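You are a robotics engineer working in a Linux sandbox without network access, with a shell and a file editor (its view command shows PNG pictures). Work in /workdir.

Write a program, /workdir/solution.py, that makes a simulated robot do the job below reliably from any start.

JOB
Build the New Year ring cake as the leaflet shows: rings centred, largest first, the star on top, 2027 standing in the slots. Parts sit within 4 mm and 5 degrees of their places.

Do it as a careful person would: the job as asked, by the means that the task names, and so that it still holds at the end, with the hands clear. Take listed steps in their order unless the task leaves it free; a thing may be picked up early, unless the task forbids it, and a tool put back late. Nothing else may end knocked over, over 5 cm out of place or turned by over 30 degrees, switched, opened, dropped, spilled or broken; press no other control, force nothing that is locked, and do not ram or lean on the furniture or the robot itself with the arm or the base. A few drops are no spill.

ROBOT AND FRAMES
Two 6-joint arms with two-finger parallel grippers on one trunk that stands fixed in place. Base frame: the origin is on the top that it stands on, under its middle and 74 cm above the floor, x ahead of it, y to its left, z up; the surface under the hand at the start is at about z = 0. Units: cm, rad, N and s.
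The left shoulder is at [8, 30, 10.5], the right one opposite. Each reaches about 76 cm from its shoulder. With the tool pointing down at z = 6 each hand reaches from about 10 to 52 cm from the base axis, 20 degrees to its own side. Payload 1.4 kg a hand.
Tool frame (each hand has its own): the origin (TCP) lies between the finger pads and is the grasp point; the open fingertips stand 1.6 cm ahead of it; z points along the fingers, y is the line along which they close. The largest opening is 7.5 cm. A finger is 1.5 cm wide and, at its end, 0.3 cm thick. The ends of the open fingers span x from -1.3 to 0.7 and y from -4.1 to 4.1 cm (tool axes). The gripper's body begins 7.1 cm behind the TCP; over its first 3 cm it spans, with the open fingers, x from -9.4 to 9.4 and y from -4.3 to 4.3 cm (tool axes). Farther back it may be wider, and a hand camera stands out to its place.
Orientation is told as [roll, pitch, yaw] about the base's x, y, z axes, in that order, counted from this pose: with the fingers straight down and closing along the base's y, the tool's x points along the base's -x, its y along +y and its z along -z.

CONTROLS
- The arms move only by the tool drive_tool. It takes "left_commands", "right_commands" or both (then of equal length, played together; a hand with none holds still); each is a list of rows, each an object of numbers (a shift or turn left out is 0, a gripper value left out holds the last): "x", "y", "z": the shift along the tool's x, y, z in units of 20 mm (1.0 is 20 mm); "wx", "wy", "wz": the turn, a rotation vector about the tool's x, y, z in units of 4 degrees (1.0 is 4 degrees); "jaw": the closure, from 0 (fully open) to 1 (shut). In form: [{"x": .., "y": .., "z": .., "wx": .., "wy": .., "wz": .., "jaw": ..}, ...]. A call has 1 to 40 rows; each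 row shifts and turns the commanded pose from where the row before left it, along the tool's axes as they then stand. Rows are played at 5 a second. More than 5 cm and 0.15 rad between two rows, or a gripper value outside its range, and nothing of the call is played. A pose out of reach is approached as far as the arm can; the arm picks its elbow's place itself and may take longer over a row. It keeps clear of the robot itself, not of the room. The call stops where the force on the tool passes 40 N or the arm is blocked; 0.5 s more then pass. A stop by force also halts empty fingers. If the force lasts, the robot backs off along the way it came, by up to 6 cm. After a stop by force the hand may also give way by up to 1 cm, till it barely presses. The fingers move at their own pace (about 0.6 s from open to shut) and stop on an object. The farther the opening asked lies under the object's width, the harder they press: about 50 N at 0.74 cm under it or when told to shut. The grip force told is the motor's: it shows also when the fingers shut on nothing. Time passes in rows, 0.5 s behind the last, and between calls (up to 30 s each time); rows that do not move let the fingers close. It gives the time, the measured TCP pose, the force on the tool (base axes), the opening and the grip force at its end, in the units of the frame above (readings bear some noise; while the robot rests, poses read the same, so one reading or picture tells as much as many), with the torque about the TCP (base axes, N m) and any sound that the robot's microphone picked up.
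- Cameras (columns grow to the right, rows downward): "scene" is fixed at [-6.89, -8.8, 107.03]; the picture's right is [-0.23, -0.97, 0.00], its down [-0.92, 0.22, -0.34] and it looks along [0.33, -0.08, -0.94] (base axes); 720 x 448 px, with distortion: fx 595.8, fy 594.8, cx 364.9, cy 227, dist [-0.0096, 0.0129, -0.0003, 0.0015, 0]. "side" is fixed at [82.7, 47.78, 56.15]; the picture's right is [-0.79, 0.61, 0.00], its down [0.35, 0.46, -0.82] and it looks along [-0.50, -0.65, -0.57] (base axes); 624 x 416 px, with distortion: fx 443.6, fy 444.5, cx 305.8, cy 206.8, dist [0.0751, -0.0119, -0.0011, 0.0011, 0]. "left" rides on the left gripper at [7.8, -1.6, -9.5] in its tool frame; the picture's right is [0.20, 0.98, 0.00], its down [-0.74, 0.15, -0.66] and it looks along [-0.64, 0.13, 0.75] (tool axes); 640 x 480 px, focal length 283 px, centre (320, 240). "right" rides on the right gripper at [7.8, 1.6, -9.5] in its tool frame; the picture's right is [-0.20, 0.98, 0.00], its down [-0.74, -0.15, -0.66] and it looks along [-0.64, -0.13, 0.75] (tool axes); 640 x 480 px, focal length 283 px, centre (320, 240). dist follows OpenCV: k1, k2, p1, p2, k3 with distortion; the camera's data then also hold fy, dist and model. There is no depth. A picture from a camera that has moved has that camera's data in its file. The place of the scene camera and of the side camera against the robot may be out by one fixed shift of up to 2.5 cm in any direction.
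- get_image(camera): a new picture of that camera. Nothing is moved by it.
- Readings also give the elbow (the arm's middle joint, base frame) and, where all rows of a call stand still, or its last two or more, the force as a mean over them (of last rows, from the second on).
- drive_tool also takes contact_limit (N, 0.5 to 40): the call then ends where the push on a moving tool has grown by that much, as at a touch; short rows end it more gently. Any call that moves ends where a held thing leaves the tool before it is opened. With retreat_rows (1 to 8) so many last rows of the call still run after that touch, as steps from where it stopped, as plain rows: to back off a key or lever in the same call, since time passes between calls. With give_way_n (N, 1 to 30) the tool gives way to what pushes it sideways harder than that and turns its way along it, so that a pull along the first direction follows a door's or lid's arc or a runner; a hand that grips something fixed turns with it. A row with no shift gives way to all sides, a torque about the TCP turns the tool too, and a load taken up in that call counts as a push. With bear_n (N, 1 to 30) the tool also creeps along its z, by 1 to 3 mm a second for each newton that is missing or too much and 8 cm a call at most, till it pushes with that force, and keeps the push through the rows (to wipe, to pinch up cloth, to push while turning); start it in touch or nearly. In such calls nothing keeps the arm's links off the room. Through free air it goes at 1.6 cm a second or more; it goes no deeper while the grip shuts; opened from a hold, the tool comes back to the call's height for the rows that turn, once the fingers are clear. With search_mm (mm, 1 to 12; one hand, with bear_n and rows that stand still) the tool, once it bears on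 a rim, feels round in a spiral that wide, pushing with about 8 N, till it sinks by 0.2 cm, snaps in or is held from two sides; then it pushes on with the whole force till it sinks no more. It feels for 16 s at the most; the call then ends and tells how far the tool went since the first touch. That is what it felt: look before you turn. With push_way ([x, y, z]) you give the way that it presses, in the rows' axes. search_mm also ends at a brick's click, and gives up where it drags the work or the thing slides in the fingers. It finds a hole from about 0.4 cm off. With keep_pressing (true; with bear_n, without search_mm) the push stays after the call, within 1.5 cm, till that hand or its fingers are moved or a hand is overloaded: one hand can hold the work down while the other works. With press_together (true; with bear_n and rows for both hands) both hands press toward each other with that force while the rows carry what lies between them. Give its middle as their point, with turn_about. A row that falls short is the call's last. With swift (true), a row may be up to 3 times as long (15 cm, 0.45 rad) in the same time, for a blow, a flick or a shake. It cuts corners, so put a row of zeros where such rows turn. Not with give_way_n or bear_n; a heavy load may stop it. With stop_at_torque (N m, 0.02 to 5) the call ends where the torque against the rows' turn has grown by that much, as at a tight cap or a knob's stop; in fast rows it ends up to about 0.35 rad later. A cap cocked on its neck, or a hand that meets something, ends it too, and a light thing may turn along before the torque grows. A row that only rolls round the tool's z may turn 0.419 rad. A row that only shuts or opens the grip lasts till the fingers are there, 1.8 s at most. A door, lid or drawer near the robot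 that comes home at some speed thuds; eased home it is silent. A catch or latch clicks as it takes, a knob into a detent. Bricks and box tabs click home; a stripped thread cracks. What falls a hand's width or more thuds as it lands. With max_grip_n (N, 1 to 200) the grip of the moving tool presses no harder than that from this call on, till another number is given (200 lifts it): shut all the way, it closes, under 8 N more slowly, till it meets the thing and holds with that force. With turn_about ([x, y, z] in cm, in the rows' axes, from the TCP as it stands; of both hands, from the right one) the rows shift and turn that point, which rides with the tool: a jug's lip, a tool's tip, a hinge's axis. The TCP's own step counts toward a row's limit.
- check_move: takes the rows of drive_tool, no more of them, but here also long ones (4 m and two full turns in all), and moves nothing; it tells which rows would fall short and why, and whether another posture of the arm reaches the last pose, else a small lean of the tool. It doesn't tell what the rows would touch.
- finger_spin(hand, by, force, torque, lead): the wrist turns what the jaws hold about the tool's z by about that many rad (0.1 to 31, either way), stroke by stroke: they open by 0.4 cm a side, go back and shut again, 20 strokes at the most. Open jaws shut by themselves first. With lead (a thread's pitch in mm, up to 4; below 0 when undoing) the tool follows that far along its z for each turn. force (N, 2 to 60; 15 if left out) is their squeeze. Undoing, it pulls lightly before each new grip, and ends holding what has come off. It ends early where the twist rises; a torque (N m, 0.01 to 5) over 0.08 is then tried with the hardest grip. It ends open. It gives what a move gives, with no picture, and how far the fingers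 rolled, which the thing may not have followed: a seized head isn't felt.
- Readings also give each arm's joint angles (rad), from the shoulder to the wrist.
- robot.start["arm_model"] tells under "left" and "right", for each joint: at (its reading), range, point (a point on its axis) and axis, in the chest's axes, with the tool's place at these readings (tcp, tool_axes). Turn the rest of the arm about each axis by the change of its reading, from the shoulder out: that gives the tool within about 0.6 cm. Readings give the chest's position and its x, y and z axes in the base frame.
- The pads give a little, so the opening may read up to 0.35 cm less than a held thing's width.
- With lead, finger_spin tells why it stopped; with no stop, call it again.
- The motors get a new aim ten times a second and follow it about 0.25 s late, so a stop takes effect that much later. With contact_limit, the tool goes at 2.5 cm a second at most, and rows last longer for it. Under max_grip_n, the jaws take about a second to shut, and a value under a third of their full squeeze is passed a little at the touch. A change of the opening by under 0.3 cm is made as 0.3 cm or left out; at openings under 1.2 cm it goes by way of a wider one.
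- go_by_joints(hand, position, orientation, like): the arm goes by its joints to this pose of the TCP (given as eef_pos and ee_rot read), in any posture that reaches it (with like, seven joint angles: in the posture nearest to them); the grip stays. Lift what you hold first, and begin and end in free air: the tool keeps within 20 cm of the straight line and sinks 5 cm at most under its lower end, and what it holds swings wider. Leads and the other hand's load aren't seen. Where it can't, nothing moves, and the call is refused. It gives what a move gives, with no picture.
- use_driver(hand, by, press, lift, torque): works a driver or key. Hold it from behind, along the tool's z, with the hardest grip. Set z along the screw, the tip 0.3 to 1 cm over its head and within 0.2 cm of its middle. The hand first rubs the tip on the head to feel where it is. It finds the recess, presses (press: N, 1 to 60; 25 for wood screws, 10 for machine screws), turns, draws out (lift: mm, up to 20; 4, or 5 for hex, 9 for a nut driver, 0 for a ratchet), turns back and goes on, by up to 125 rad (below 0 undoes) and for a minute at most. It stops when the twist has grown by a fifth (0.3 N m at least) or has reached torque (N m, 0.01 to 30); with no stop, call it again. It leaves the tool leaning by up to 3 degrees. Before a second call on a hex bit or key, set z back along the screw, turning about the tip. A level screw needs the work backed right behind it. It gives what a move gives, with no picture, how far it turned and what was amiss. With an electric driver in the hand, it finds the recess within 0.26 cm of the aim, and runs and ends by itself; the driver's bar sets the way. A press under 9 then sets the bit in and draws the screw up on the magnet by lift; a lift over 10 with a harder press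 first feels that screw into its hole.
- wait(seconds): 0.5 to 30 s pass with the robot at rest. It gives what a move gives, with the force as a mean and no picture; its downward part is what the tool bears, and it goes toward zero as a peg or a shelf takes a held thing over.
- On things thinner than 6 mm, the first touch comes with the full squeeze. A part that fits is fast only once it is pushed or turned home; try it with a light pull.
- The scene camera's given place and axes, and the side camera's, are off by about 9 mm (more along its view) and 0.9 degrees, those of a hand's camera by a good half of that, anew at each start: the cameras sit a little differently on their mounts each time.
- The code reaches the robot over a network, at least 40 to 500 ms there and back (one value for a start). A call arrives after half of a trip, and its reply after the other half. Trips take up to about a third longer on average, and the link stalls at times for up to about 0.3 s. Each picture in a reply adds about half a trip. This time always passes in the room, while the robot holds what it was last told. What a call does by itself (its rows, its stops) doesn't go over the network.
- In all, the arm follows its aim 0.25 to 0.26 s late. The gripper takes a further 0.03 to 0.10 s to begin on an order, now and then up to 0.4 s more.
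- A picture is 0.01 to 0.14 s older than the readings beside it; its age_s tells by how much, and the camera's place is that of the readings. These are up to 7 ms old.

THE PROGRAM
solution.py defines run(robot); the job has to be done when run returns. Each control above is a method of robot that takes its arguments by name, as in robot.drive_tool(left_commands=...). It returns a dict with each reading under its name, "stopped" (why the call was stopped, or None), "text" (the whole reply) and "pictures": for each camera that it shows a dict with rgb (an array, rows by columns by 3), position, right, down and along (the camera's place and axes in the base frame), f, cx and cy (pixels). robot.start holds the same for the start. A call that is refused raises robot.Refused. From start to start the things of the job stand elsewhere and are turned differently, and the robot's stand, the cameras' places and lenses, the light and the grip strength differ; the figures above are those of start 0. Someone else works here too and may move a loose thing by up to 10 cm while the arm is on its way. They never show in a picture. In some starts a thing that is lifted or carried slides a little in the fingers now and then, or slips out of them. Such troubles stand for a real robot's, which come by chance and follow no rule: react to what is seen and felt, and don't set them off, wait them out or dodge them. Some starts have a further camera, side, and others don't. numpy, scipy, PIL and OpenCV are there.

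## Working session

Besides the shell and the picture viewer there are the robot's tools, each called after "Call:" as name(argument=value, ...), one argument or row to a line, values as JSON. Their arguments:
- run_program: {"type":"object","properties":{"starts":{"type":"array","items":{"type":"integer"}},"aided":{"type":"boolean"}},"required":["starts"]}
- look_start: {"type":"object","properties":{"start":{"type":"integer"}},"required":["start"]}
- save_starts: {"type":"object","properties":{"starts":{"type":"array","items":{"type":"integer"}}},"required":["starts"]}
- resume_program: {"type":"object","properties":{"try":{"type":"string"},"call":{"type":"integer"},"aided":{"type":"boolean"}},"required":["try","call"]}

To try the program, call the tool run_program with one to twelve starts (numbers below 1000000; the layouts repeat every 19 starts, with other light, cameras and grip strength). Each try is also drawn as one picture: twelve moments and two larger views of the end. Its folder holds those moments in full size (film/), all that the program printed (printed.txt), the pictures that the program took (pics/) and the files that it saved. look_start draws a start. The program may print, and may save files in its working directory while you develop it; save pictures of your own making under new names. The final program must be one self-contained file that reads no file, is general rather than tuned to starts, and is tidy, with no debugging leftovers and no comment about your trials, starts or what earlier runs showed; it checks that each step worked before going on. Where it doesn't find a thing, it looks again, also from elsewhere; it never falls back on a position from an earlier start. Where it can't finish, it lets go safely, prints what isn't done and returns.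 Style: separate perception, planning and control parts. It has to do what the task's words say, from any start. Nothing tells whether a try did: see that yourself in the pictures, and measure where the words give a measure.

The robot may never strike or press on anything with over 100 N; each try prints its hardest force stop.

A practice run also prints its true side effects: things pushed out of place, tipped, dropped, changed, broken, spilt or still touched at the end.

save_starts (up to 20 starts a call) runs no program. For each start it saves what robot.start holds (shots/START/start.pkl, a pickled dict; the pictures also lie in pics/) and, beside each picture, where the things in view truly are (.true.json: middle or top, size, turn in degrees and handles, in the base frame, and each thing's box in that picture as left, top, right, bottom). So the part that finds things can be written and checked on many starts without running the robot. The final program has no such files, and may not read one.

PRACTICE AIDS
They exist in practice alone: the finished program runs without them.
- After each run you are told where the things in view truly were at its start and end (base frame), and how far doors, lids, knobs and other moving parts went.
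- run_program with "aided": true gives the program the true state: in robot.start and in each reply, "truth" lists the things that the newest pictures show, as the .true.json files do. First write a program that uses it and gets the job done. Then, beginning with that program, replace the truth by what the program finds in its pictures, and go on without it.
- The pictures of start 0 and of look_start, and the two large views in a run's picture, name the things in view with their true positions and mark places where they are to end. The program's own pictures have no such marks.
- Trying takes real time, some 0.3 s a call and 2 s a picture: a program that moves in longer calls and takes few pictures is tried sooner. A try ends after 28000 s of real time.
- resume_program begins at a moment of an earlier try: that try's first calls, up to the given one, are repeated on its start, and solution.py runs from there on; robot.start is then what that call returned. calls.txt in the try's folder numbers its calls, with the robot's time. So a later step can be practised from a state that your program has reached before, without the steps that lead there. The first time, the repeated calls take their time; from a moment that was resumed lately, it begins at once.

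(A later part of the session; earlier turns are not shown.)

```bash
cd /workdir; ls; wc -l src/* dev/*.py; cat src/10_geometry.py src/20_arm_model.py
```

```text
__pycache__
dev
pics
runs
shots
solution.py
src
start0
v
   122 src/10_geometry.py
   152 src/20_arm_model.py
   127 src/30_parts.py
   231 src/40_view.py
    77 src/42_board.py
   102 src/44_ring.py
   175 src/60_plan.py
   130 src/70_arm.py
    30 dev/a1.py
    28 dev/a10.py
    39 dev/a2.py
    34 dev/a3.py
    64 dev/a4.py
    66 dev/a5.py
    20 dev/a6.py
    13 dev/a7.py
    34 dev/a8.py
    17 dev/a9.py
    41 dev/arm0.py
    24 dev/b1.py
    25 dev/b10.py
    23 dev/b11.py
    37 dev/b12.py
    22 dev/b2.py
     6 dev/b3.py
    16 dev/b4.py
    52 dev/b5.py
    26 dev/b6.py
    16 dev/b7.py
    18 dev/b8.py
    26 dev/b9.py
    48 dev/exp1.py
    30 dev/exp2.py
    39 dev/exp3.py
    27 dev/exp4.py
    39 dev/kin.py
  1116 dev/lib.py
    13 dev/mont.py
    10 dev/show.py
    44 dev/t1.py
    31 dev/t2.py
    25 dev/t3.py
    18 dev/t4.py
    27 dev/t5.py
    36 dev/t6.py
    54 dev/t7.py
    55 dev/t8.py
    65 dev/t_common.py
    63 dev/vis0.py
  3533 total
"""Builds the New Year ring cake: ten rings, largest first, the star, then 2027.

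Lengths are in cm and angles in rad. A pose is a 4 x 4 matrix; most functions also take
stacks of poses. The file has five parts: geometry, models, perception, planning, control.
"""
import itertools
from dataclasses import dataclass, field
from functools import cached_property

import cv2
import numpy as np
from scipy.optimize import least_squares
from scipy.spatial import ConvexHull
from scipy.spatial.transform import Rotation

# ======================================================================================
# Geometry
# ======================================================================================

UP = np.array([0.0, 0.0, 1.0])
FINGERS_DOWN = np.diag([-1.0, 1.0, -1.0, 1.0])


def shift(x=0.0, y=0.0, z=0.0):
    x, y, z = np.broadcast_arrays(x, y, z)
    pose = np.tile(np.eye(4), x.shape + (1, 1))
    pose[..., :3, 3] = np.stack([x, y, z], -1)
    return pose


def turn(axis, angle):
    """The pose turned about the x, y or z axis."""
    i, j = {"x": (1, 2), "y": (2, 0), "z": (0, 1)}[axis]
    pose = np.tile(np.eye(4), np.shape(angle) + (1, 1))
    pose[..., i, i] = pose[..., j, j] = np.cos(angle)
    pose[..., j, i] = np.sin(angle)
    pose[..., i, j] = -np.sin(angle)
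    return pose


def upright(x, y, z=0.0, yaw=0.0):
    return shift(x, y, z) @ turn("z", yaw)


def from_step(step):
    """The pose for six numbers: a shift and a rotation vector."""
    step = np.array(step, float)
    pose = shift(step[..., 0], step[..., 1], step[..., 2])
    turned = Rotation.from_rotvec(step[..., 3:].reshape(-1, 3)).as_matrix()
    pose[..., :3, :3] = turned.reshape(step.shape[:-1] + (3, 3))
    return pose


def to_step(pose):
    vector = Rotation.from_matrix(pose[..., :3, :3].reshape(-1, 3, 3)).as_rotvec()
    return np.concatenate([pose[..., :3, 3], vector.reshape(pose.shape[:-2] + (3,))], -1)


def inverse(pose):
    result = np.zeros_like(pose)
    result[..., :3, :3] = np.swapaxes(pose[..., :3, :3], -1, -2)
    result[..., :3, 3:] = -result[..., :3, :3] @ pose[..., :3, 3:]
    result[..., 3, 3] = 1.0
    return result


def apply(pose, points):
    """One point or a list of points, taken from the pose's frame to the outer one."""
    points = np.asarray(points, float)
    if points.ndim == 1:
        return pose[..., :3, :3] @ points + pose[..., :3, 3]
    return points @ np.swapaxes(pose[..., :3, :3], -1, -2) + pose[..., None, :3, 3]


def origin(pose):
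    return pose[..., :3, 3]


def yaw_of(pose):
    return np.arctan2(pose[..., 1, 0], pose[..., 0, 0])


def tilt_of(pose):
    return np.arccos(np.clip(pose[..., 2, 2], -1.0, 1.0))


def levelled(pose, z):
    return upright(pose[0, 3], pose[1, 3], z, yaw_of(pose))


def length(vectors):
    return np.linalg.norm(vectors, axis=-1)


def unit(vectors):
    return vectors / (length(vectors)[..., None] + 1e-12)


def wrap(angle):
    return (angle + np.pi) % (2 * np.pi) - np.pi


def circle(count):
    angle = np.linspace(0, 2 * np.pi, count, endpoint=False)
    return np.stack([np.cos(angle), np.sin(angle), 0 * angle], -1)


def grid(*axes):
    """All combinations of the given values, one array for each axis."""
    return [values.ravel() for values in np.meshgrid(*axes, indexing="ij")]


def span(half, step):
    count = int(np.ceil(half / step - 1e-9))
    return np.arange(-count, count + 1) * step


def between(start, goal, shares):
    """Poses on the straight way from start to goal."""
    return start @ from_step(np.outer(shares, to_step(inverse(start) @ goal)))


# ======================================================================================
# Models: the arm and its hand
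# ======================================================================================

SHOULDER = (2.0, 10.5)
UPPER_ARM = 26.4
FOREARM = np.hypot(6.0, 24.5)
FOREARM_CRANK = np.arctan2(6.0, 24.5)
WRIST_LINK = 7.4
WRIST_TO_TOOL = turn("x", -np.pi / 2) @ shift(4.4, 0.0, 16.63)
JOINT_LOW = np.array([-2.58, -1.536, 0.035, -1.536, 0.035, -2.059])
JOINT_HIGH = np.array([2.58, 2.059, 3.054, 1.536, 3.107, 2.059])
FULL_OPENING = 7.5

# Corners of one finger in the tool frame; y counts from its pad.
FINGER = {
    "tip": (0.45, 0.07, 1.74), "nail": (0.60, 0.30, 1.66), "knee": (0.68, 0.75, -1.18),
    "shoulder": (0.68, 2.66, -5.70), "heel": (-0.65, -0.03, 1.37), "back": (-5.02, 0.22, -3.65),
    "root": (0.68, 0.0, -5.70), "far root": (-8.6, 0.0, -5.70), "far shoulder": (-8.6, 2.0, -5.70),
}


def nominal_mount(side):
    """The pose of a hand's camera in its tool frame."""
    sign = 1.0 if side == "right" else -1.0
    mount = shift(7.8, 1.6 * sign, -9.45)
    mount[:3, :3] = Rotation.from_matrix([[-0.2028 * sign, -0.7382, -0.6433],
                                          [0.9792, -0.1530 * sign, -0.1332 * sign],
                                          [0.0, -0.6570, 0.7539]]).as_matrix()
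    return mount


def link_frames(joints):
    """The frames of the six joints and of the tool, from the arm's foot."""
    q = np.moveaxis(np.asarray(joints, float), -1, 0)
    steps = [turn("z", q[0]),
             shift(SHOULDER[0], 0, SHOULDER[1]) @ turn("y", q[1]),
             shift(z=UPPER_ARM) @ turn("y", q[2] - FOREARM_CRANK),
             shift(z=FOREARM) @ turn("y", q[3] + FOREARM_CRANK),
             shift(z=WRIST_LINK) @ turn("x", q[4]),
             turn("y", q[5]),
             WRIST_TO_TOOL]
    return list(itertools.accumulate(steps, np.matmul))


def forward(joints):
    return link_frames(joints)[-1]


def backward(tool):
    """The joint angles for a tool pose (elbow up); NaN where it is out of reach."""
    wrist = tool @ inverse(WRIST_TO_TOOL)
    x, y, z = np.moveaxis(origin(wrist), -1, 0)
    azimuth = np.arctan2(y, x)
    axes = turn("z", -azimuth) @ wrist
    pitch = np.arctan2(axes[..., 0, 1], axes[..., 2, 1]) % (2 * np.pi)
    swing = np.arccos(np.clip(axes[..., 1, 1], -1, 1))
    roll = np.arctan2(axes[..., 1, 0], -axes[..., 1, 2])
    out = np.hypot(x, y) - SHOULDER[0] - WRIST_LINK * np.sin(pitch)
    up = z - SHOULDER[1] - WRIST_LINK * np.cos(pitch)
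    cosine = (out ** 2 + up ** 2 - UPPER_ARM ** 2 - FOREARM ** 2) / (2 * UPPER_ARM * FOREARM)
    bend = np.arccos(np.where(np.abs(cosine) < 1, cosine, np.nan))
    lift = np.arctan2(out, up) - np.arctan2(FOREARM * np.sin(bend),
                                            UPPER_ARM + FOREARM * np.cos(bend))
    elbow = bend + FOREARM_CRANK
    return np.stack([azimuth, lift, elbow, pitch - lift - elbow, swing, roll], -1)


def joint_margin(joints):
    """How far (rad) a posture is from a joint's stop or from the stretched elbow."""
    low = JOINT_LOW + np.array([0, 0, FOREARM_CRANK + 0.25, 0, 0.3, 0])
    high = JOINT_HIGH - np.array([0, 0, 0.15, 0, 0.3, 0])
    margin = np.minimum(joints - low, high - joints).min(-1)
    return np.where(np.isnan(margin), -1.0, margin)


def gravity_torques(joints):
    """The torque (N m) that the arm's own weight puts on each joint."""
    frames = link_frames(joints)
    places = [origin(frame) for frame in frames]
    weights = [(1, 13.7, (places[1] + places[2]) / 2), (2, 9.8, (places[2] + places[3]) / 2),
               (3, 3.9, places[4]), (5, 7.8, apply(frames[6], (-3.0, 0.0, -11.0)))]
    torques = np.zeros(np.shape(joints))
    for joint, axis in enumerate((2, 1, 1, 1, 0, 1)):
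        moment = sum(np.cross(centre - places[joint], -UP) * weight / 100
                     for link, weight, centre in weights if link >= joint)
        torques[..., joint] = (moment * frames[joint][..., :3, axis]).sum(-1)
    return torques


class Calibration:
    """Maps an arm's joint readings to where its tool and camera truly are.

    The unknowns are the foot's place, joint offsets, sag and play under gravity, and the
    camera's mount. They are fitted to camera poses that were measured on the cake board.
    """

    SPREAD = np.r_[[2.0] * 2, [0.05] * 6, [0.004] * 6, [0.006] * 6, [0.03] * 3, [0.003] * 3]

    def __init__(self, foot, mount):
        self.foot = foot
        self.seen_mount = mount
        self.values = np.zeros(len(self.SPREAD))
        self.sightings = []

    def _parts(self, values=None):
        values = self.values if values is None else values
        return np.split(values, [2, 8, 14, 20])

    def _error(self, torques, values=None):
        _, offset, sag, play, _ = self._parts(values)
        return offset + sag * torques + play * np.tanh(torques / 0.05)

    def base(self, values=None):
        return self.foot @ shift(*self._parts(values)[0])

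    def mount(self, values=None):
        return self.seen_mount @ from_step(self._parts(values)[4])

    def true_joints(self, readings):
        return readings + self._error(gravity_torques(readings))

    def readings(self, true_joints):
        readings = true_joints - self._parts()[1]
        return true_joints - self._error(gravity_torques(readings))

    def tool(self, readings):
        return self.base() @ forward(self.true_joints(readings))

    def camera(self, readings):
        return self.tool(readings) @ self.mount()

    def learn(self, readings, camera, landmark, covariance):
        """Adds a measured camera pose; the covariance is that of the landmark's pose."""
        covariance = covariance + np.diag([0.03] * 3 + [0.001] * 3) ** 2
        weight = np.linalg.cholesky(np.linalg.inv(covariance)).T
        self.sightings.append((readings, gravity_torques(readings), camera, landmark, weight))
        self.fit()

    def fit(self):
        readings, torques, cameras, landmarks, weights = map(np.array, zip(*self.sightings))
        measured = inverse(landmarks) @ cameras

        def misfit(values):
            tools = self.base(values) @ forward(readings + self._error(torques, values))
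            steps = to_step(measured @ inverse(tools @ self.mount(values)) @ landmarks)
            return np.r_[(weights @ steps[..., None]).ravel(), values / self.SPREAD]

        self.values = least_squares(misfit, self.values, x_scale=self.SPREAD, loss="soft_l1",
                                    f_scale=2.0, max_nfev=15).x
```

```bash
cd /workdir; cat src/30_parts.py src/40_view.py
```

```text
# ======================================================================================
# Models: the cake
# ======================================================================================

BOARD_HALF = (12.5, 11.0)
BOARD_TOP = 1.0
DISC_RADIUS = 8.7
DISC_AHEAD = 2.5
DISC_TOP = 1.2
SLOT_AHEAD = -10.25
SLOT_SIDEWAYS = (7.35, 2.45, -2.45, -7.35)
TRAY_TOP = 0.4
RACK_FLOOR = 0.8
RING_COUNT = 10
RING_WALL = 1.5
RING_HEIGHT = 1.4
SQUASH = 0.87
PEG_LENGTH = 1.0


def pinching(y, ends, middle, yaws, pitches):
    """Tool poses that close level about (0, y): the fingers reach down to the height ends,
    and their pads are centred on that point at the height middle."""
    corners = np.array([FINGER[name] for name in ("knee", "nail", "tip", "heel", "back")])
    poses = []
    for yaw, pitch in itertools.product(yaws, pitches):
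        leaning = turn("y", pitch) @ FINGERS_DOWN
        x, _, z = apply(leaning, corners).T
        lowest = z.argmin()
        edges = [np.interp(z[lowest] + middle - ends, z[side], x[side])
                 for side in (np.s_[lowest::-1], np.s_[lowest:])]
        poses.append(upright(0, y, ends, yaw) @ shift(-np.mean(edges), 0, -z[lowest]) @ leaning)
    return np.array(poses)


class Part:
    """A part of the cake. Its frame lies under its middle, with z up and x away from its face."""

    name = ""
    symmetries = np.eye(4)[None]
    swing = 0.0

    def __init__(self):
        self.pose = None
        self.placed = False

    def swung(self, shares, squash=SQUASH):
        return shift(z=0.0 * np.asarray(shares))


class Ring(Part):
    """A soft ring. It bears so little squeeze that a large one, held by its wall, would sag
    out of the fingers; so that is swung up about its far side and carried hanging."""

    symmetries = turn("z", np.linspace(-np.pi, np.pi, 24, endpoint=False))

    def __init__(self, level):
        super().__init__()
        self.level = level
        self.radius = 8.0 - 0.6 * level
        self.middle = self.radius - RING_WALL / 2
        self.waves = 26 - 2 * level
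        self.name = f"the {2 * self.radius:.1f} cm ring"
        by_wall = 2 * self.radius > FULL_OPENING - 1.0
        self.lever = self.middle if by_wall else 0.0
        self.width = RING_WALL if by_wall else 2 * self.radius
        self.opening = 3.0 if by_wall else FULL_OPENING
        self.squeeze = float(np.clip(0.36 * self.lever ** 2, 4.0, 7.9))
        self.swing = np.arccos(22.0 / max(self.lever ** 2, 22.0))
        self.spheres = np.c_[circle(12) * self.middle + 0.7 * UP, np.full(12, 0.8)]

    def goal(self, board):
        return board @ shift(DISC_AHEAD, 0, DISC_TOP + self.level * RING_HEIGHT)

    def grasps(self):
        return pinching(-self.lever, 0.15, 0.6, (0.0, np.pi), np.arange(-0.7, 0.25, 0.1))

    def far_side(self, squash):
        return (self.middle + self.lever) * squash - self.lever

    def swung(self, shares, squash=SQUASH):
        pivot = shift(0, self.far_side(squash) + 0.4, 0.15)
        return pivot @ turn("x", -self.swing * np.asarray(shares)) @ inverse(pivot)

    def columns(self):
        x, y, z = origin(self.pose)
        return [(x, y, self.radius, z + RING_HEIGHT + self.radius * np.sin(tilt_of(self.pose)))]


class Star(Part):
    name = "the star"
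    symmetries = turn("z", np.array([0.0, np.pi]))
    width = 4.4
    opening = 6.0
    spheres = np.array([(0, 0, 0.9, 0.9), (0, 0, 1.7, 1.5), (0, 0, 4.6, 2.3)])

    def goal(self, board):
        return board @ shift(DISC_AHEAD, 0, DISC_TOP + RING_COUNT * RING_HEIGHT - PEG_LENGTH)

    def grasps(self):
        return pinching(0, 4.4, 5.3, (0.0,), np.arange(-0.8, 0.15, 0.1))

    def columns(self):
        return [(x, y, radius, z + radius) for (x, y, z), radius
                in zip(apply(self.pose, self.spheres[:, :3]), self.spheres[:, 3])]


class Figure(Part):
    width = 0.8
    opening = 3.0
    spheres = np.array([(0, y, z, 0.7) for y in (-1.1, 1.1) for z in (0.7, 3.0, 5.2)])

    def __init__(self, digit, slot):
        super().__init__()
        self.digit = digit
        self.slot = slot
        self.name = f"the figure {digit} for slot {slot + 1}"

    def goal(self, board):
        return board @ shift(SLOT_AHEAD, SLOT_SIDEWAYS[self.slot], BOARD_TOP)

    def grasps(self):
        return pinching(0, 4.2, 5.4, (-np.pi / 2, np.pi / 2), np.arange(-0.4, 0.35, 0.1))

    columns = Star.columns


# ======================================================================================
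# Perception: pictures and the fitting of outlines
# ======================================================================================

DOUGH_HUE = np.array([0.34, 0.62])


def blurred(image, sigma=0.7):
    return cv2.GaussianBlur(image.astype(np.float32), (0, 0), sigma)


class View:
    """A picture, its camera's pose in the world and the pixels that the hand hides."""

    def __init__(self, picture, pose):
        self.rgb = picture["rgb"].astype(np.float32)
        self.pose = pose
        self.focal = np.array([picture["f"], picture.get("fy", picture["f"])])
        self.centre = np.array([picture["cx"], picture["cy"]]) - 0.5
        self.distortion = picture.get("dist", [0.0, 0.0])
        self.hidden = np.zeros(self.rgb.shape[:2], np.uint8)

    @property
    def eye(self):
        return origin(self.pose)

    @cached_property
    def warmth(self):
        """Red against blue, free of shading: high on cake and gold, low on slate and trays."""
        red, blue = self.rgb[..., 0], self.rgb[..., 2]
        return blurred((red - blue) / (red + blue + 20))

    @cached_property
    def glow(self):
        """Red less blue in linear light, in which a blurred edge keeps its place."""
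        linear = (self.rgb / 255) ** 2.2
        return blurred(linear[..., 0] - linear[..., 2])

    @cached_property
    def hue(self):
        """Red against green and green against blue, as logarithms."""
        levels = np.log(blurred(self.rgb) + 6)
        return levels[..., :2] - levels[..., 1:]

    @cached_property
    def dough(self):
        """About 1 on the rings, half that on gold and wood, and 0 on all that is grey."""
        return np.clip((self.hue / DOUGH_HUE).min(2), 0, 1.2)

    @cached_property
    def blue(self):
        return np.log(blurred(self.rgb[..., 2], 0.6) + 20)

    @cached_property
    def icing(self):
        """High on and near thin white lines."""
        lines = cv2.morphologyEx(self.blue, cv2.MORPH_TOPHAT, np.ones((7, 7), np.uint8))
        return blurred(np.clip(lines / 0.3, 0, 1), 2.0)

    @cached_property
    def brightness(self):
        return blurred(self.rgb.max(2) / 255, 0.6)

    def pixels(self, points):
        local = apply(inverse(self.pose), points)
        flat = local[..., :2] / np.maximum(local[..., 2:], 0.5)
        if self.distortion[0]:
            square = np.minimum((flat ** 2).sum(-1, keepdims=True), 1.5)
            flat = flat * (1 + self.distortion[0] * square + self.distortion[1] * square ** 2)
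        return flat * self.focal + self.centre

    def nearest(self, image, pixels):
        rows, columns = self.hidden.shape
        return image[np.clip(pixels[..., 1] + 0.5, 0, rows - 1).astype(int),
                     np.clip(pixels[..., 0] + 0.5, 0, columns - 1).astype(int)]

    def sample(self, image, pixels):
        return cv2.remap(image, pixels.astype(np.float32), None, cv2.INTER_LINEAR,
                         borderMode=cv2.BORDER_REPLICATE)

    def shows(self, pixels):
        inside = ((pixels > 3) & (pixels < np.array(self.hidden.shape[::-1]) - 4)).all(-1)
        return inside & (self.nearest(self.hidden, pixels) == 0)

    def hide(self, points, border=3):
        """Marks the pixels that a convex body with these corners covers."""
        hull = cv2.convexHull(np.clip(self.pixels(points), -3000, 3000).round().astype(np.int32))
        cv2.fillPoly(self.hidden, [hull], 1)
        cv2.polylines(self.hidden, [hull], True, 1, 2 * border + 1)

    def hide_hand(self, tool, opening):
        for sign, names in itertools.product((-1, 1), (
                ("tip", "nail", "knee", "heel", "back"),
                ("knee", "shoulder", "back", "root", "far root", "far shoulder"))):
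            corners = np.array([FINGER[name] for name in names])
            self.hide(apply(tool, (corners + (0, opening / 2, 0)) * (1, sign, 1)))
        self.hide(apply(tool, np.stack(grid((-8.8, 0.0), (-6.5, 6.5), (-12.0, -5.4)), -1)))


@dataclass
class Outline:
    """Points on a thing's edges, the edges' directions, the way inward and each edge's kind."""

    points: np.ndarray
    along: np.ndarray
    inward: np.ndarray
    kind: np.ndarray = 0

    def __post_init__(self):
        self.kind = np.broadcast_to(self.kind, len(self.points))

    @staticmethod
    def line(start, end, inward, count, trim=0.1, kind=0):
        start, end = np.array(start, float), np.array(end, float)
        shares = trim + (1 - 2 * trim) * (np.arange(count) + 0.5) / count
        return Outline(start + np.outer(shares, end - start),
                       np.tile(unit(end - start), (count, 1)), np.tile(inward, (count, 1)), kind)

    @staticmethod
    def join(pieces):
        return Outline(*map(np.concatenate, zip(*(vars(piece).values() for piece in pieces))))

    def __getitem__(self, chosen):
        return Outline(*(values[chosen] for values in vars(self).values()))

    def seen_in(self, view, pose):
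        """The pixels of the points, and unit normals there that point inward."""
        pixels = view.pixels(apply(pose, self.points))
        along = unit(view.pixels(apply(pose, self.points + 0.01 * self.along)) - pixels)
        inward = view.pixels(apply(pose, self.points + 0.01 * self.inward)) - pixels
        normals = along[:, ::-1] * (1, -1)
        return pixels, normals * np.where((normals * inward).sum(1) < 0, -1, 1)[:, None]


def outline_in(view, model, pose):
    """What the view shows of a model's outline."""
    outline = model.outline(apply(np.linalg.inv(pose), view.eye))
    return outline[view.shows(view.pixels(apply(pose, outline.points)))]


@dataclass
class Fit:
    """A measured pose, and how many of the outline's visible points bear it out."""

    pose: np.ndarray
    values: np.ndarray
    covariance: np.ndarray = None
    count: int = 0
    share: float = 0.0


def scan(view, image, pixels, normals, reach, margin):
    """The image along each normal, in half pixels, out to reach and a margin more."""
    offsets = np.arange(-reach - margin, reach + margin + 0.01, 0.5)
    return view.sample(image, pixels[:, None] + normals[:, None] * offsets[:, None])


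def find_peaks(values):
    """For each scan, the offset (px) of its peak from its middle, and the peak's height."""
    best = values.argmax(1)
    inner = np.clip(best, 1, values.shape[1] - 2)
    before, peak, after = (values[np.arange(len(best)), inner + k] for k in (-1, 0, 1))
    fraction = np.clip(0.5 * (before - after) / np.minimum(before - 2 * peak + after, -1e-9), -1, 1)
    return (inner + fraction - (values.shape[1] - 1) / 2) / 2, np.where(best == inner, peak, 0.0)


def find_steps(view, image, pixels, normals, reach):
    profile = scan(view, image, pixels, normals, reach, 1)
    return find_peaks(profile[:, 4:] - profile[:, :-4])


def around(pose):
    return lambda values: pose @ from_step(values)


def fit_outline(view, model, place, spread, reaches, values=None):
    """Moves a model till its outline lies on the picture's edges.

    place gives the model's pose for some values, which are expected within spread of zero.
    reaches are the distances (px) within which edges are sought, round by round.
    """
    spread = np.asarray(spread, float)
    values = np.zeros(len(spread)) if values is None else values
    stiffness = np.diag(spread ** -2)
    for reach in reaches:
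        pose = place(values)
        outline = outline_in(view, model, pose)
        if len(outline.points) < 8:
            return Fit(pose, values)
        pixels, normals = outline.seen_in(view, pose)
        offsets, found = model.edges(view, pose, outline, pixels, normals, reach)
        targets = pixels + normals * offsets[:, None]
        scale = max(model.roughness, reach / 5)
        for _ in range(4):
            poses = place(values + 1e-4 * np.eye(len(values) + 1, len(values), -1))
            errors = ((targets - view.pixels(apply(poses, outline.points))) * normals).sum(-1)
            error, slope = errors[0], (errors[0] - errors[1:]) / 1e-4
            weighted = slope * found / (1 + (error / scale) ** 2) / (2 * scale) ** 2
            information = weighted @ slope.T + stiffness
            values = values + np.linalg.solve(information, weighted @ error - stiffness @ values)
    agreeing = found & (np.abs(error) < 2 * model.roughness)
    return Fit(place(values), values, np.linalg.inv(information), agreeing.sum(), agreeing.mean())


def search(view, model, place, spread, values=None, count=1500):
    """The values within spread for which the model scores best, by ever narrower draws."""
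    random = np.random.default_rng(0)
    best = np.zeros((1, len(spread))) if values is None else values[None]
    for share in (1.0, 0.35, 0.12):
        outline = model.outline(apply(np.linalg.inv(place(best[0])), view.eye))
        outline = outline[::1 + len(outline.points) // 130]
        drawn = best[np.arange(count) % len(best)]
        drawn = np.vstack([best, drawn + random.normal(size=drawn.shape) * spread * share])
        best = drawn[np.argsort(-model.score(view, outline, place(drawn)))[:12]]
    return best[0]


def mean_shown(view, pixels, values):
    """The mean over the points in view; at least half of all points count."""
    shown = view.shows(pixels)
    return (values * shown).sum(-1) / np.maximum(shown.sum(-1), 0.5 * shown.shape[-1] + 1e-9)


def contrast(view, image, outline, poses, depth):
    """For each pose, the mean rise of the image across the outline."""
    inner, outer = (view.pixels(apply(poses, outline.points + sign * depth * outline.inward))
                    for sign in (1, -1))
    rise = view.nearest(image, inner) - view.nearest(image, outer)
    return mean_shown(view, inner, rise * view.shows(outer))
```

```bash
cd /workdir; cat src/42_board.py src/44_ring.py src/70_arm.py
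```

```text
# ======================================================================================
# Perception: the fingers and the board
# ======================================================================================


class FingerModel:
    """The silhouettes of both open fingers in the tool frame."""

    roughness = 0.4
    EDGES = (("tip", "nail", 2, (0, 0, 1)), ("nail", "knee", 8, (0, 1, 0)),
             ("knee", "shoulder", 16, (0, 1, 0)), ("tip", "heel", 5, (0, -1, 0)),
             ("heel", "back", 16, (0, -1, 0)))

    def __init__(self, opening):
        self.opening = opening

    def outline(self, eye):
        pieces = []
        for sign, (start, end, count, outward) in itertools.product((-1, 1), self.EDGES):
            ends = (np.array([FINGER[start], FINGER[end]]) + (0, self.opening / 2, 0))
            pieces.append(Outline.line(*ends * (1, sign, 1), np.multiply(outward, (1, sign, 1)),
                                       count))
        return Outline.join(pieces)

    def edges(self, view, pose, outline, pixels, normals, reach):
        offsets, size = find_steps(view, view.brightness, pixels, normals, reach)
        return offsets, size > 0.05


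def measure_mount(pictures, side, opening):
    """The camera's pose in the tool frame, from the fingers as it sees them in every picture."""
    blend = dict(pictures[0], rgb=np.mean([picture["rgb"] for picture in pictures], 0))
    view = View(blend, nominal_mount(side))
    model = FingerModel(opening)
    shifts = shift(*grid(span(1.8, 0.15), span(1.8, 0.15), span(1.8, 0.3)))
    scores = contrast(view, np.minimum(view.brightness, 0.55), model.outline(None), shifts, 0.15)
    fit = fit_outline(view, model, from_step, [1.0] * 3 + [0.008] * 3, (6, 4, 3, 2, 2),
                      to_step(shifts[scores.argmax()]))
    return inverse(fit.pose) @ view.pose, fit.share


class BoardModel:
    """The slate board with its gold disc; x points from the slots to the disc."""

    roughness = 0.35

    def outline(self, eye):
        radial = circle(120)
        pieces = [Outline(radial * DISC_RADIUS + (DISC_AHEAD, 0, BOARD_TOP + 0.08),
                          np.cross(UP, radial), -radial)]
        for outward in circle(4):
            middle = outward * (*BOARD_HALF, 0)
            half = np.cross(UP, outward) * (*BOARD_HALF, 0)
            if (eye - middle) @ outward < 0:
                middle = middle + BOARD_TOP * UP
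            else:
                middle = middle + (BOARD_TOP - 0.87) * UP
            pieces.append(Outline.line(middle - half, middle + half, outward, 40, 0.02))
        return Outline.join(pieces)

    def edges(self, view, pose, outline, pixels, normals, reach):
        image, least = (view.glow, 0.025) if reach < 5 else (view.warmth, 0.05)
        offsets, size = find_steps(view, image, pixels, normals, reach)
        return offsets, size > least


def measure_board(view, guess, doubt):
    """The board's pose as this view has it, sought within doubt (cm) of the guess."""
    model = BoardModel()
    if doubt > 1.0:
        poses = guess @ upright(*grid(span(doubt, 0.8), span(doubt, 0.8), span(doubt / 3, 1.5),
                                      span(doubt / 50, 0.06)))
        outline = model.outline(apply(inverse(guess), view.eye))[::4]
        guess = poses[contrast(view, view.warmth, outline, poses, 0.7).argmax()]
    return fit_outline(view, model, around(guess), [3.0] * 3 + [0.1] * 3, (16, 12, 8, 4, 3, 2))


# ======================================================================================
# Perception: rings
# ======================================================================================

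SILHOUETTE, ICING = 0, 1


def likeness(hues, hue):
    """1 for the given hue, falling to 0 for others."""
    return np.exp(-0.5 * (((hues - hue) / (0.11, 0.2)) ** 2).sum(-1))


class RingModel:
    """The inner and outer silhouette of a ring, and the wave of icing round its outside."""

    roughness = 0.6
    SECTION = np.array([(-0.15, 0.0), (-0.01, 0.2), (0.0, 0.8), (-0.45, 1.4),
                        (-1.18, 1.4), (-1.52, 0.82), (-1.5, 0.22), (-1.32, 0.0)])
    WAVE = np.array([(0.01, 0.28), (0.06, 0.47), (0.01, 0.83), (-0.2, 1.21), (-0.33, 1.35)])

    def __init__(self, ring):
        self.radius = ring.radius
        self.middle = ring.middle
        self.waves = ring.waves
        self.radial = circle(int(30 + 9 * ring.radius))
        self.crest = self.radial * ring.middle + RING_HEIGHT * UP

    def silhouette(self, eye):
        section = self.SECTION + (self.radius, 0)
        radius, height = section.T
        bearing = np.arctan2(radius - (self.radial @ eye)[:, None], eye[2] - height)
        pieces = []
        for sign in (1, -1):
            touched = section[(sign * bearing).argmax(1)]
            points = self.radial * touched[:, :1] + UP * touched[:, 1:]
            along = unit(np.roll(points, -1, 0) - np.roll(points, 1, 0))
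            slope = sign * (sign * bearing).max(1)[:, None]
            inward = -sign * (self.radial * np.cos(slope) + UP * np.sin(slope))
            pieces.append(Outline(points, along, inward, SILHOUETTE))
        return Outline.join(pieces)

    def icing(self, eye):
        radial = circle(8 * self.waves)
        offset, height = np.tile(self.WAVE[[2, 3, 4, 3, 2, 1, 0, 1]].T, self.waves)
        corners = radial * (self.radius + offset)[:, None] + np.outer(height, UP)
        points = (corners + np.roll(corners, -1, 0)) / 2
        along = unit(np.roll(corners, -1, 0) - corners)
        outward = unit(points - radial * self.middle - 0.6 * UP)
        wave = Outline(points, along, np.cross(along, outward), ICING)
        return wave[(outward * unit(eye - points)).sum(1) > 0.25]

    def outline(self, eye):
        outline = Outline.join([self.silhouette(eye), self.icing(eye)])
        rays = outline.points + np.multiply.outer(np.arange(0.8, 2 * self.radius, 0.5),
                                                  unit(eye - outline.points))
        covered = np.hypot(length(rays[..., :2]) - self.middle, rays[..., 2] - 0.68) < 0.64
        return outline[~covered.any(0)]

    def edges(self, view, pose, outline, pixels, normals, reach):
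        crest = view.pixels(apply(pose, self.crest))
        hues = view.nearest(view.hue, crest)[view.shows(crest)]
        hues = np.vstack([hues[likeness(hues, DOUGH_HUE) > 0.2], DOUGH_HUE])
        dough = np.sqrt(likeness(scan(view, view.hue, pixels, normals, reach, 1),
                                 np.median(hues, 0)))
        offsets, rise = find_peaks(dough[:, 4:] - dough[:, :-4])
        blue = scan(view, view.blue, pixels, normals, reach, 3)
        lines, height = find_peaks(blue[:, 6:-6] - np.maximum(blue[:, :-12], blue[:, 12:]))
        icing = outline.kind == ICING
        return np.where(icing, lines, offsets), np.where(icing, height > 0.12, rise > 0.15)

    def score(self, view, outline, poses):
        icing = view.pixels(apply(poses, outline.points[outline.kind == ICING]))
        return (contrast(view, view.dough, outline[outline.kind == SILHOUETTE], poses, 0.3)
                + 0.5 * mean_shown(view, icing, view.nearest(view.icing, icing)))


def fit_ring(view, ring, place, spread):
    """Fits a ring by search and then by its edges; the last value turns its icing."""
    model = RingModel(ring)
    spread = np.r_[spread, np.pi / ring.waves]
    values = search(view, model, place, spread)
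    spread[-1] = 10.0
    trials = values + np.outer(np.arange(16) * np.pi / 8 / ring.waves, np.eye(len(spread))[-1])
    outline = outline_in(view, model, place(values))
    values = trials[model.score(view, outline, place(trials)).argmax()]
    return fit_outline(view, model, place, spread, (8, 5, 3, 2), values)


def measure_held_ring(view, ring, expected):
    """The fit of a ring that is squashed in the fingers, and the pose that it relaxes to."""
    pinch = shift(0, -ring.lever, RING_HEIGHT / 2)

    def place(values):
        squash = np.tile(np.eye(4), values.shape[:-1] + (1, 1))
        squash[..., 1, 1] = SQUASH + values[..., 6]
        return (expected @ pinch @ from_step(values[..., :6]) @ turn("z", values[..., 7]) @ squash
                @ turn("z", -values[..., 7]) @ inverse(pinch) @ turn("z", values[..., 8]))

    fit = fit_ring(view, ring, place, [0.1, 0.12, 0.3, 0.1, 0.03, 0.07, 0.05, 0.1])
    return fit, expected @ pinch @ from_step(fit.values[:6]) @ inverse(pinch)


# ======================================================================================
# Control: one arm
# ======================================================================================


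class Arm:
    """Moves one arm to true tool poses, leading each joint by what its friction takes."""

    FRICTION = np.array([0.005, 0.005, 0.011, 0.010, 0.010, 0.008])
    LOAD_FRICTION = np.array([0.0, 0.25, 0.0, 0.0, 0.0, 0.0])
    PRESLIDE = np.array([0.0032, 0.001, 0.0005, 0.0015, 0.003, 0.0015])

    def __init__(self, robot, side):
        self.robot = robot
        self.side = side
        self.foot = shift(*robot.start["arm_model"][side]["point"][0][:2])
        self.calibration = Calibration(self.foot, nominal_mount(side))
        self.friction = self.FRICTION
        self.note(robot.start)
        self.aim = self.readings

    def note(self, reply):
        pose = shift(*reply[f"{self.side}_eef_pos"])
        pose[:3, :3] = Rotation.from_euler("xyz", reply[f"{self.side}_ee_rot"]).as_matrix()
        self.readings = backward(inverse(self.foot) @ pose @ FINGERS_DOWN)
        self.opening = reply[f"{self.side}_gripper_width"]

    @property
    def tool(self):
        return self.calibration.tool(self.readings)

    @property
    def joints(self):
        return self.calibration.true_joints(self.readings)

    def solve(self, tools):
        return backward(inverse(self.calibration.base()) @ tools)

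    def anchor(self, readings):
        """Gives the arm an absolute aim, from which later rows count."""
        pose = self.foot @ forward(readings) @ FINGERS_DOWN
        angles = Rotation.from_matrix(pose[:3, :3]).as_euler("xyz")
        self.note(self.robot.go_by_joints(hand=self.side, position=origin(pose).tolist(),
                                          orientation=angles.tolist()))
        self.aim = readings

    def play(self, rows, **options):
        for first in range(0, len(rows), 40):
            reply = self.robot.drive_tool(**{f"{self.side}_commands": rows[first:first + 40]},
                                          **options)
            self.note(reply)
            if reply["stopped"]:
                self.aim = self.readings
                raise Trouble(f"the {self.side} arm was stopped: {reply['stopped']}")

    def load_factor(self, readings):
        return 1 + self.LOAD_FRICTION * np.abs(gravity_torques(readings))

    def follow(self, path, opening=None):
        """Runs through true joint angles, one row for each."""
        wanted = self.calibration.readings(np.asarray(path))
        steps = np.diff([self.readings, *wanted], axis=0)
        lead, aims = self.aim - self.readings, [self.aim]
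        for readings, step, band in zip(wanted, steps, self.friction * self.load_factor(wanted)):
            stuck = np.abs(readings - self.readings) < 0.025
            full = np.sign(step) * np.maximum(band, stuck * np.sign(step) * lead)
            lead = full + (lead - full) * np.exp(-np.abs(step) / self.PRESLIDE)
            aims.append(readings + lead)
        poses = forward(aims)
        moves = to_step(inverse(poses[:-1]) @ poses[1:]) / np.repeat([2.0, np.radians(4)], 3)
        rows = [dict(zip(("x", "y", "z", "wx", "wy", "wz"), move.tolist())) for move in moves]
        if opening is not None:
            rows[0]["jaw"] = float(np.clip(1 - opening / FULL_OPENING, 0, 1))
        self.aim = aims[-1]
        self.play(rows)
        return steps[-3:].sum(0)

    def travel(self, corners, opening=None, speed=3.0, learn=True):
        """Goes through postures on straight lines in joint space, easing in and out."""
        corners = np.array([self.joints, *corners])
        dense = np.vstack([np.linspace(a, b, 20, endpoint=False)
                           for a, b in zip(corners, corners[1:])] + [corners[-1:]])
        poses = forward(dense)
        moves = to_step(inverse(poses[:-1]) @ poses[1:])
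        way = np.r_[0, np.cumsum(np.maximum(length(moves[:, :3]), 32 * length(moves[:, 3:])))]
        count = int(np.ceil(way[-1] / speed)) + 3
        pace = np.minimum(1, np.minimum((np.arange(count) + 1) / 2,
                                        0.14 * (count - np.arange(count)) ** 1.5))
        marks = np.cumsum(pace) / pace.sum() * way[-1]
        path = np.stack([np.interp(marks, way, column) for column in dense.T], -1)
        last = self.follow(path, opening)
        if learn:
            met = np.sign(last) * (self.aim - self.readings) / self.load_factor(self.readings)
            met = np.clip(met, 0.4 * self.FRICTION, 2.0 * self.FRICTION)
            self.friction = self.friction + 0.15 * (met - self.friction) * (np.abs(last) > 0.015)

    def line(self, tool, opening=None, speed=1.5, learn=True):
        """Goes straight to a tool pose."""
        corners = self.solve(between(self.tool, tool, np.linspace(0, 1, 5)[1:]))
        if joint_margin(corners).min() < -0.2:
            raise Trouble(f"the {self.side} arm cannot reach")
        self.travel(corners, opening, speed, learn)

    def settle(self, tool, tolerance=0.08, tries=4):
        """Works the joints to where the tool is within tolerance (cm) of the pose."""
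        for _ in range(tries):
            error = to_step(inverse(tool) @ self.tool)
            if length(error[:3]) < tolerance and length(error[3:]) < 0.015:
                break
            now, goal = self.joints, self.solve(tool)
            goal = np.where(np.abs(goal - now) > 0.0008, goal, now)
            self.follow([(now + goal) / 2, goal])

    def set_opening(self, opening, **options):
        jaw = float(np.clip(1 - opening / FULL_OPENING, 0, 1))
        self.play([{"jaw": jaw}], **options)

    def picture(self):
        return self.robot.get_image(camera=self.side)["pictures"][self.side]

    def look(self):
        view = View(self.picture(), self.calibration.camera(self.readings))
        view.hide_hand(self.tool, self.opening)
        return view


class Trouble(Exception):
    """A step did not go as it should."""
```

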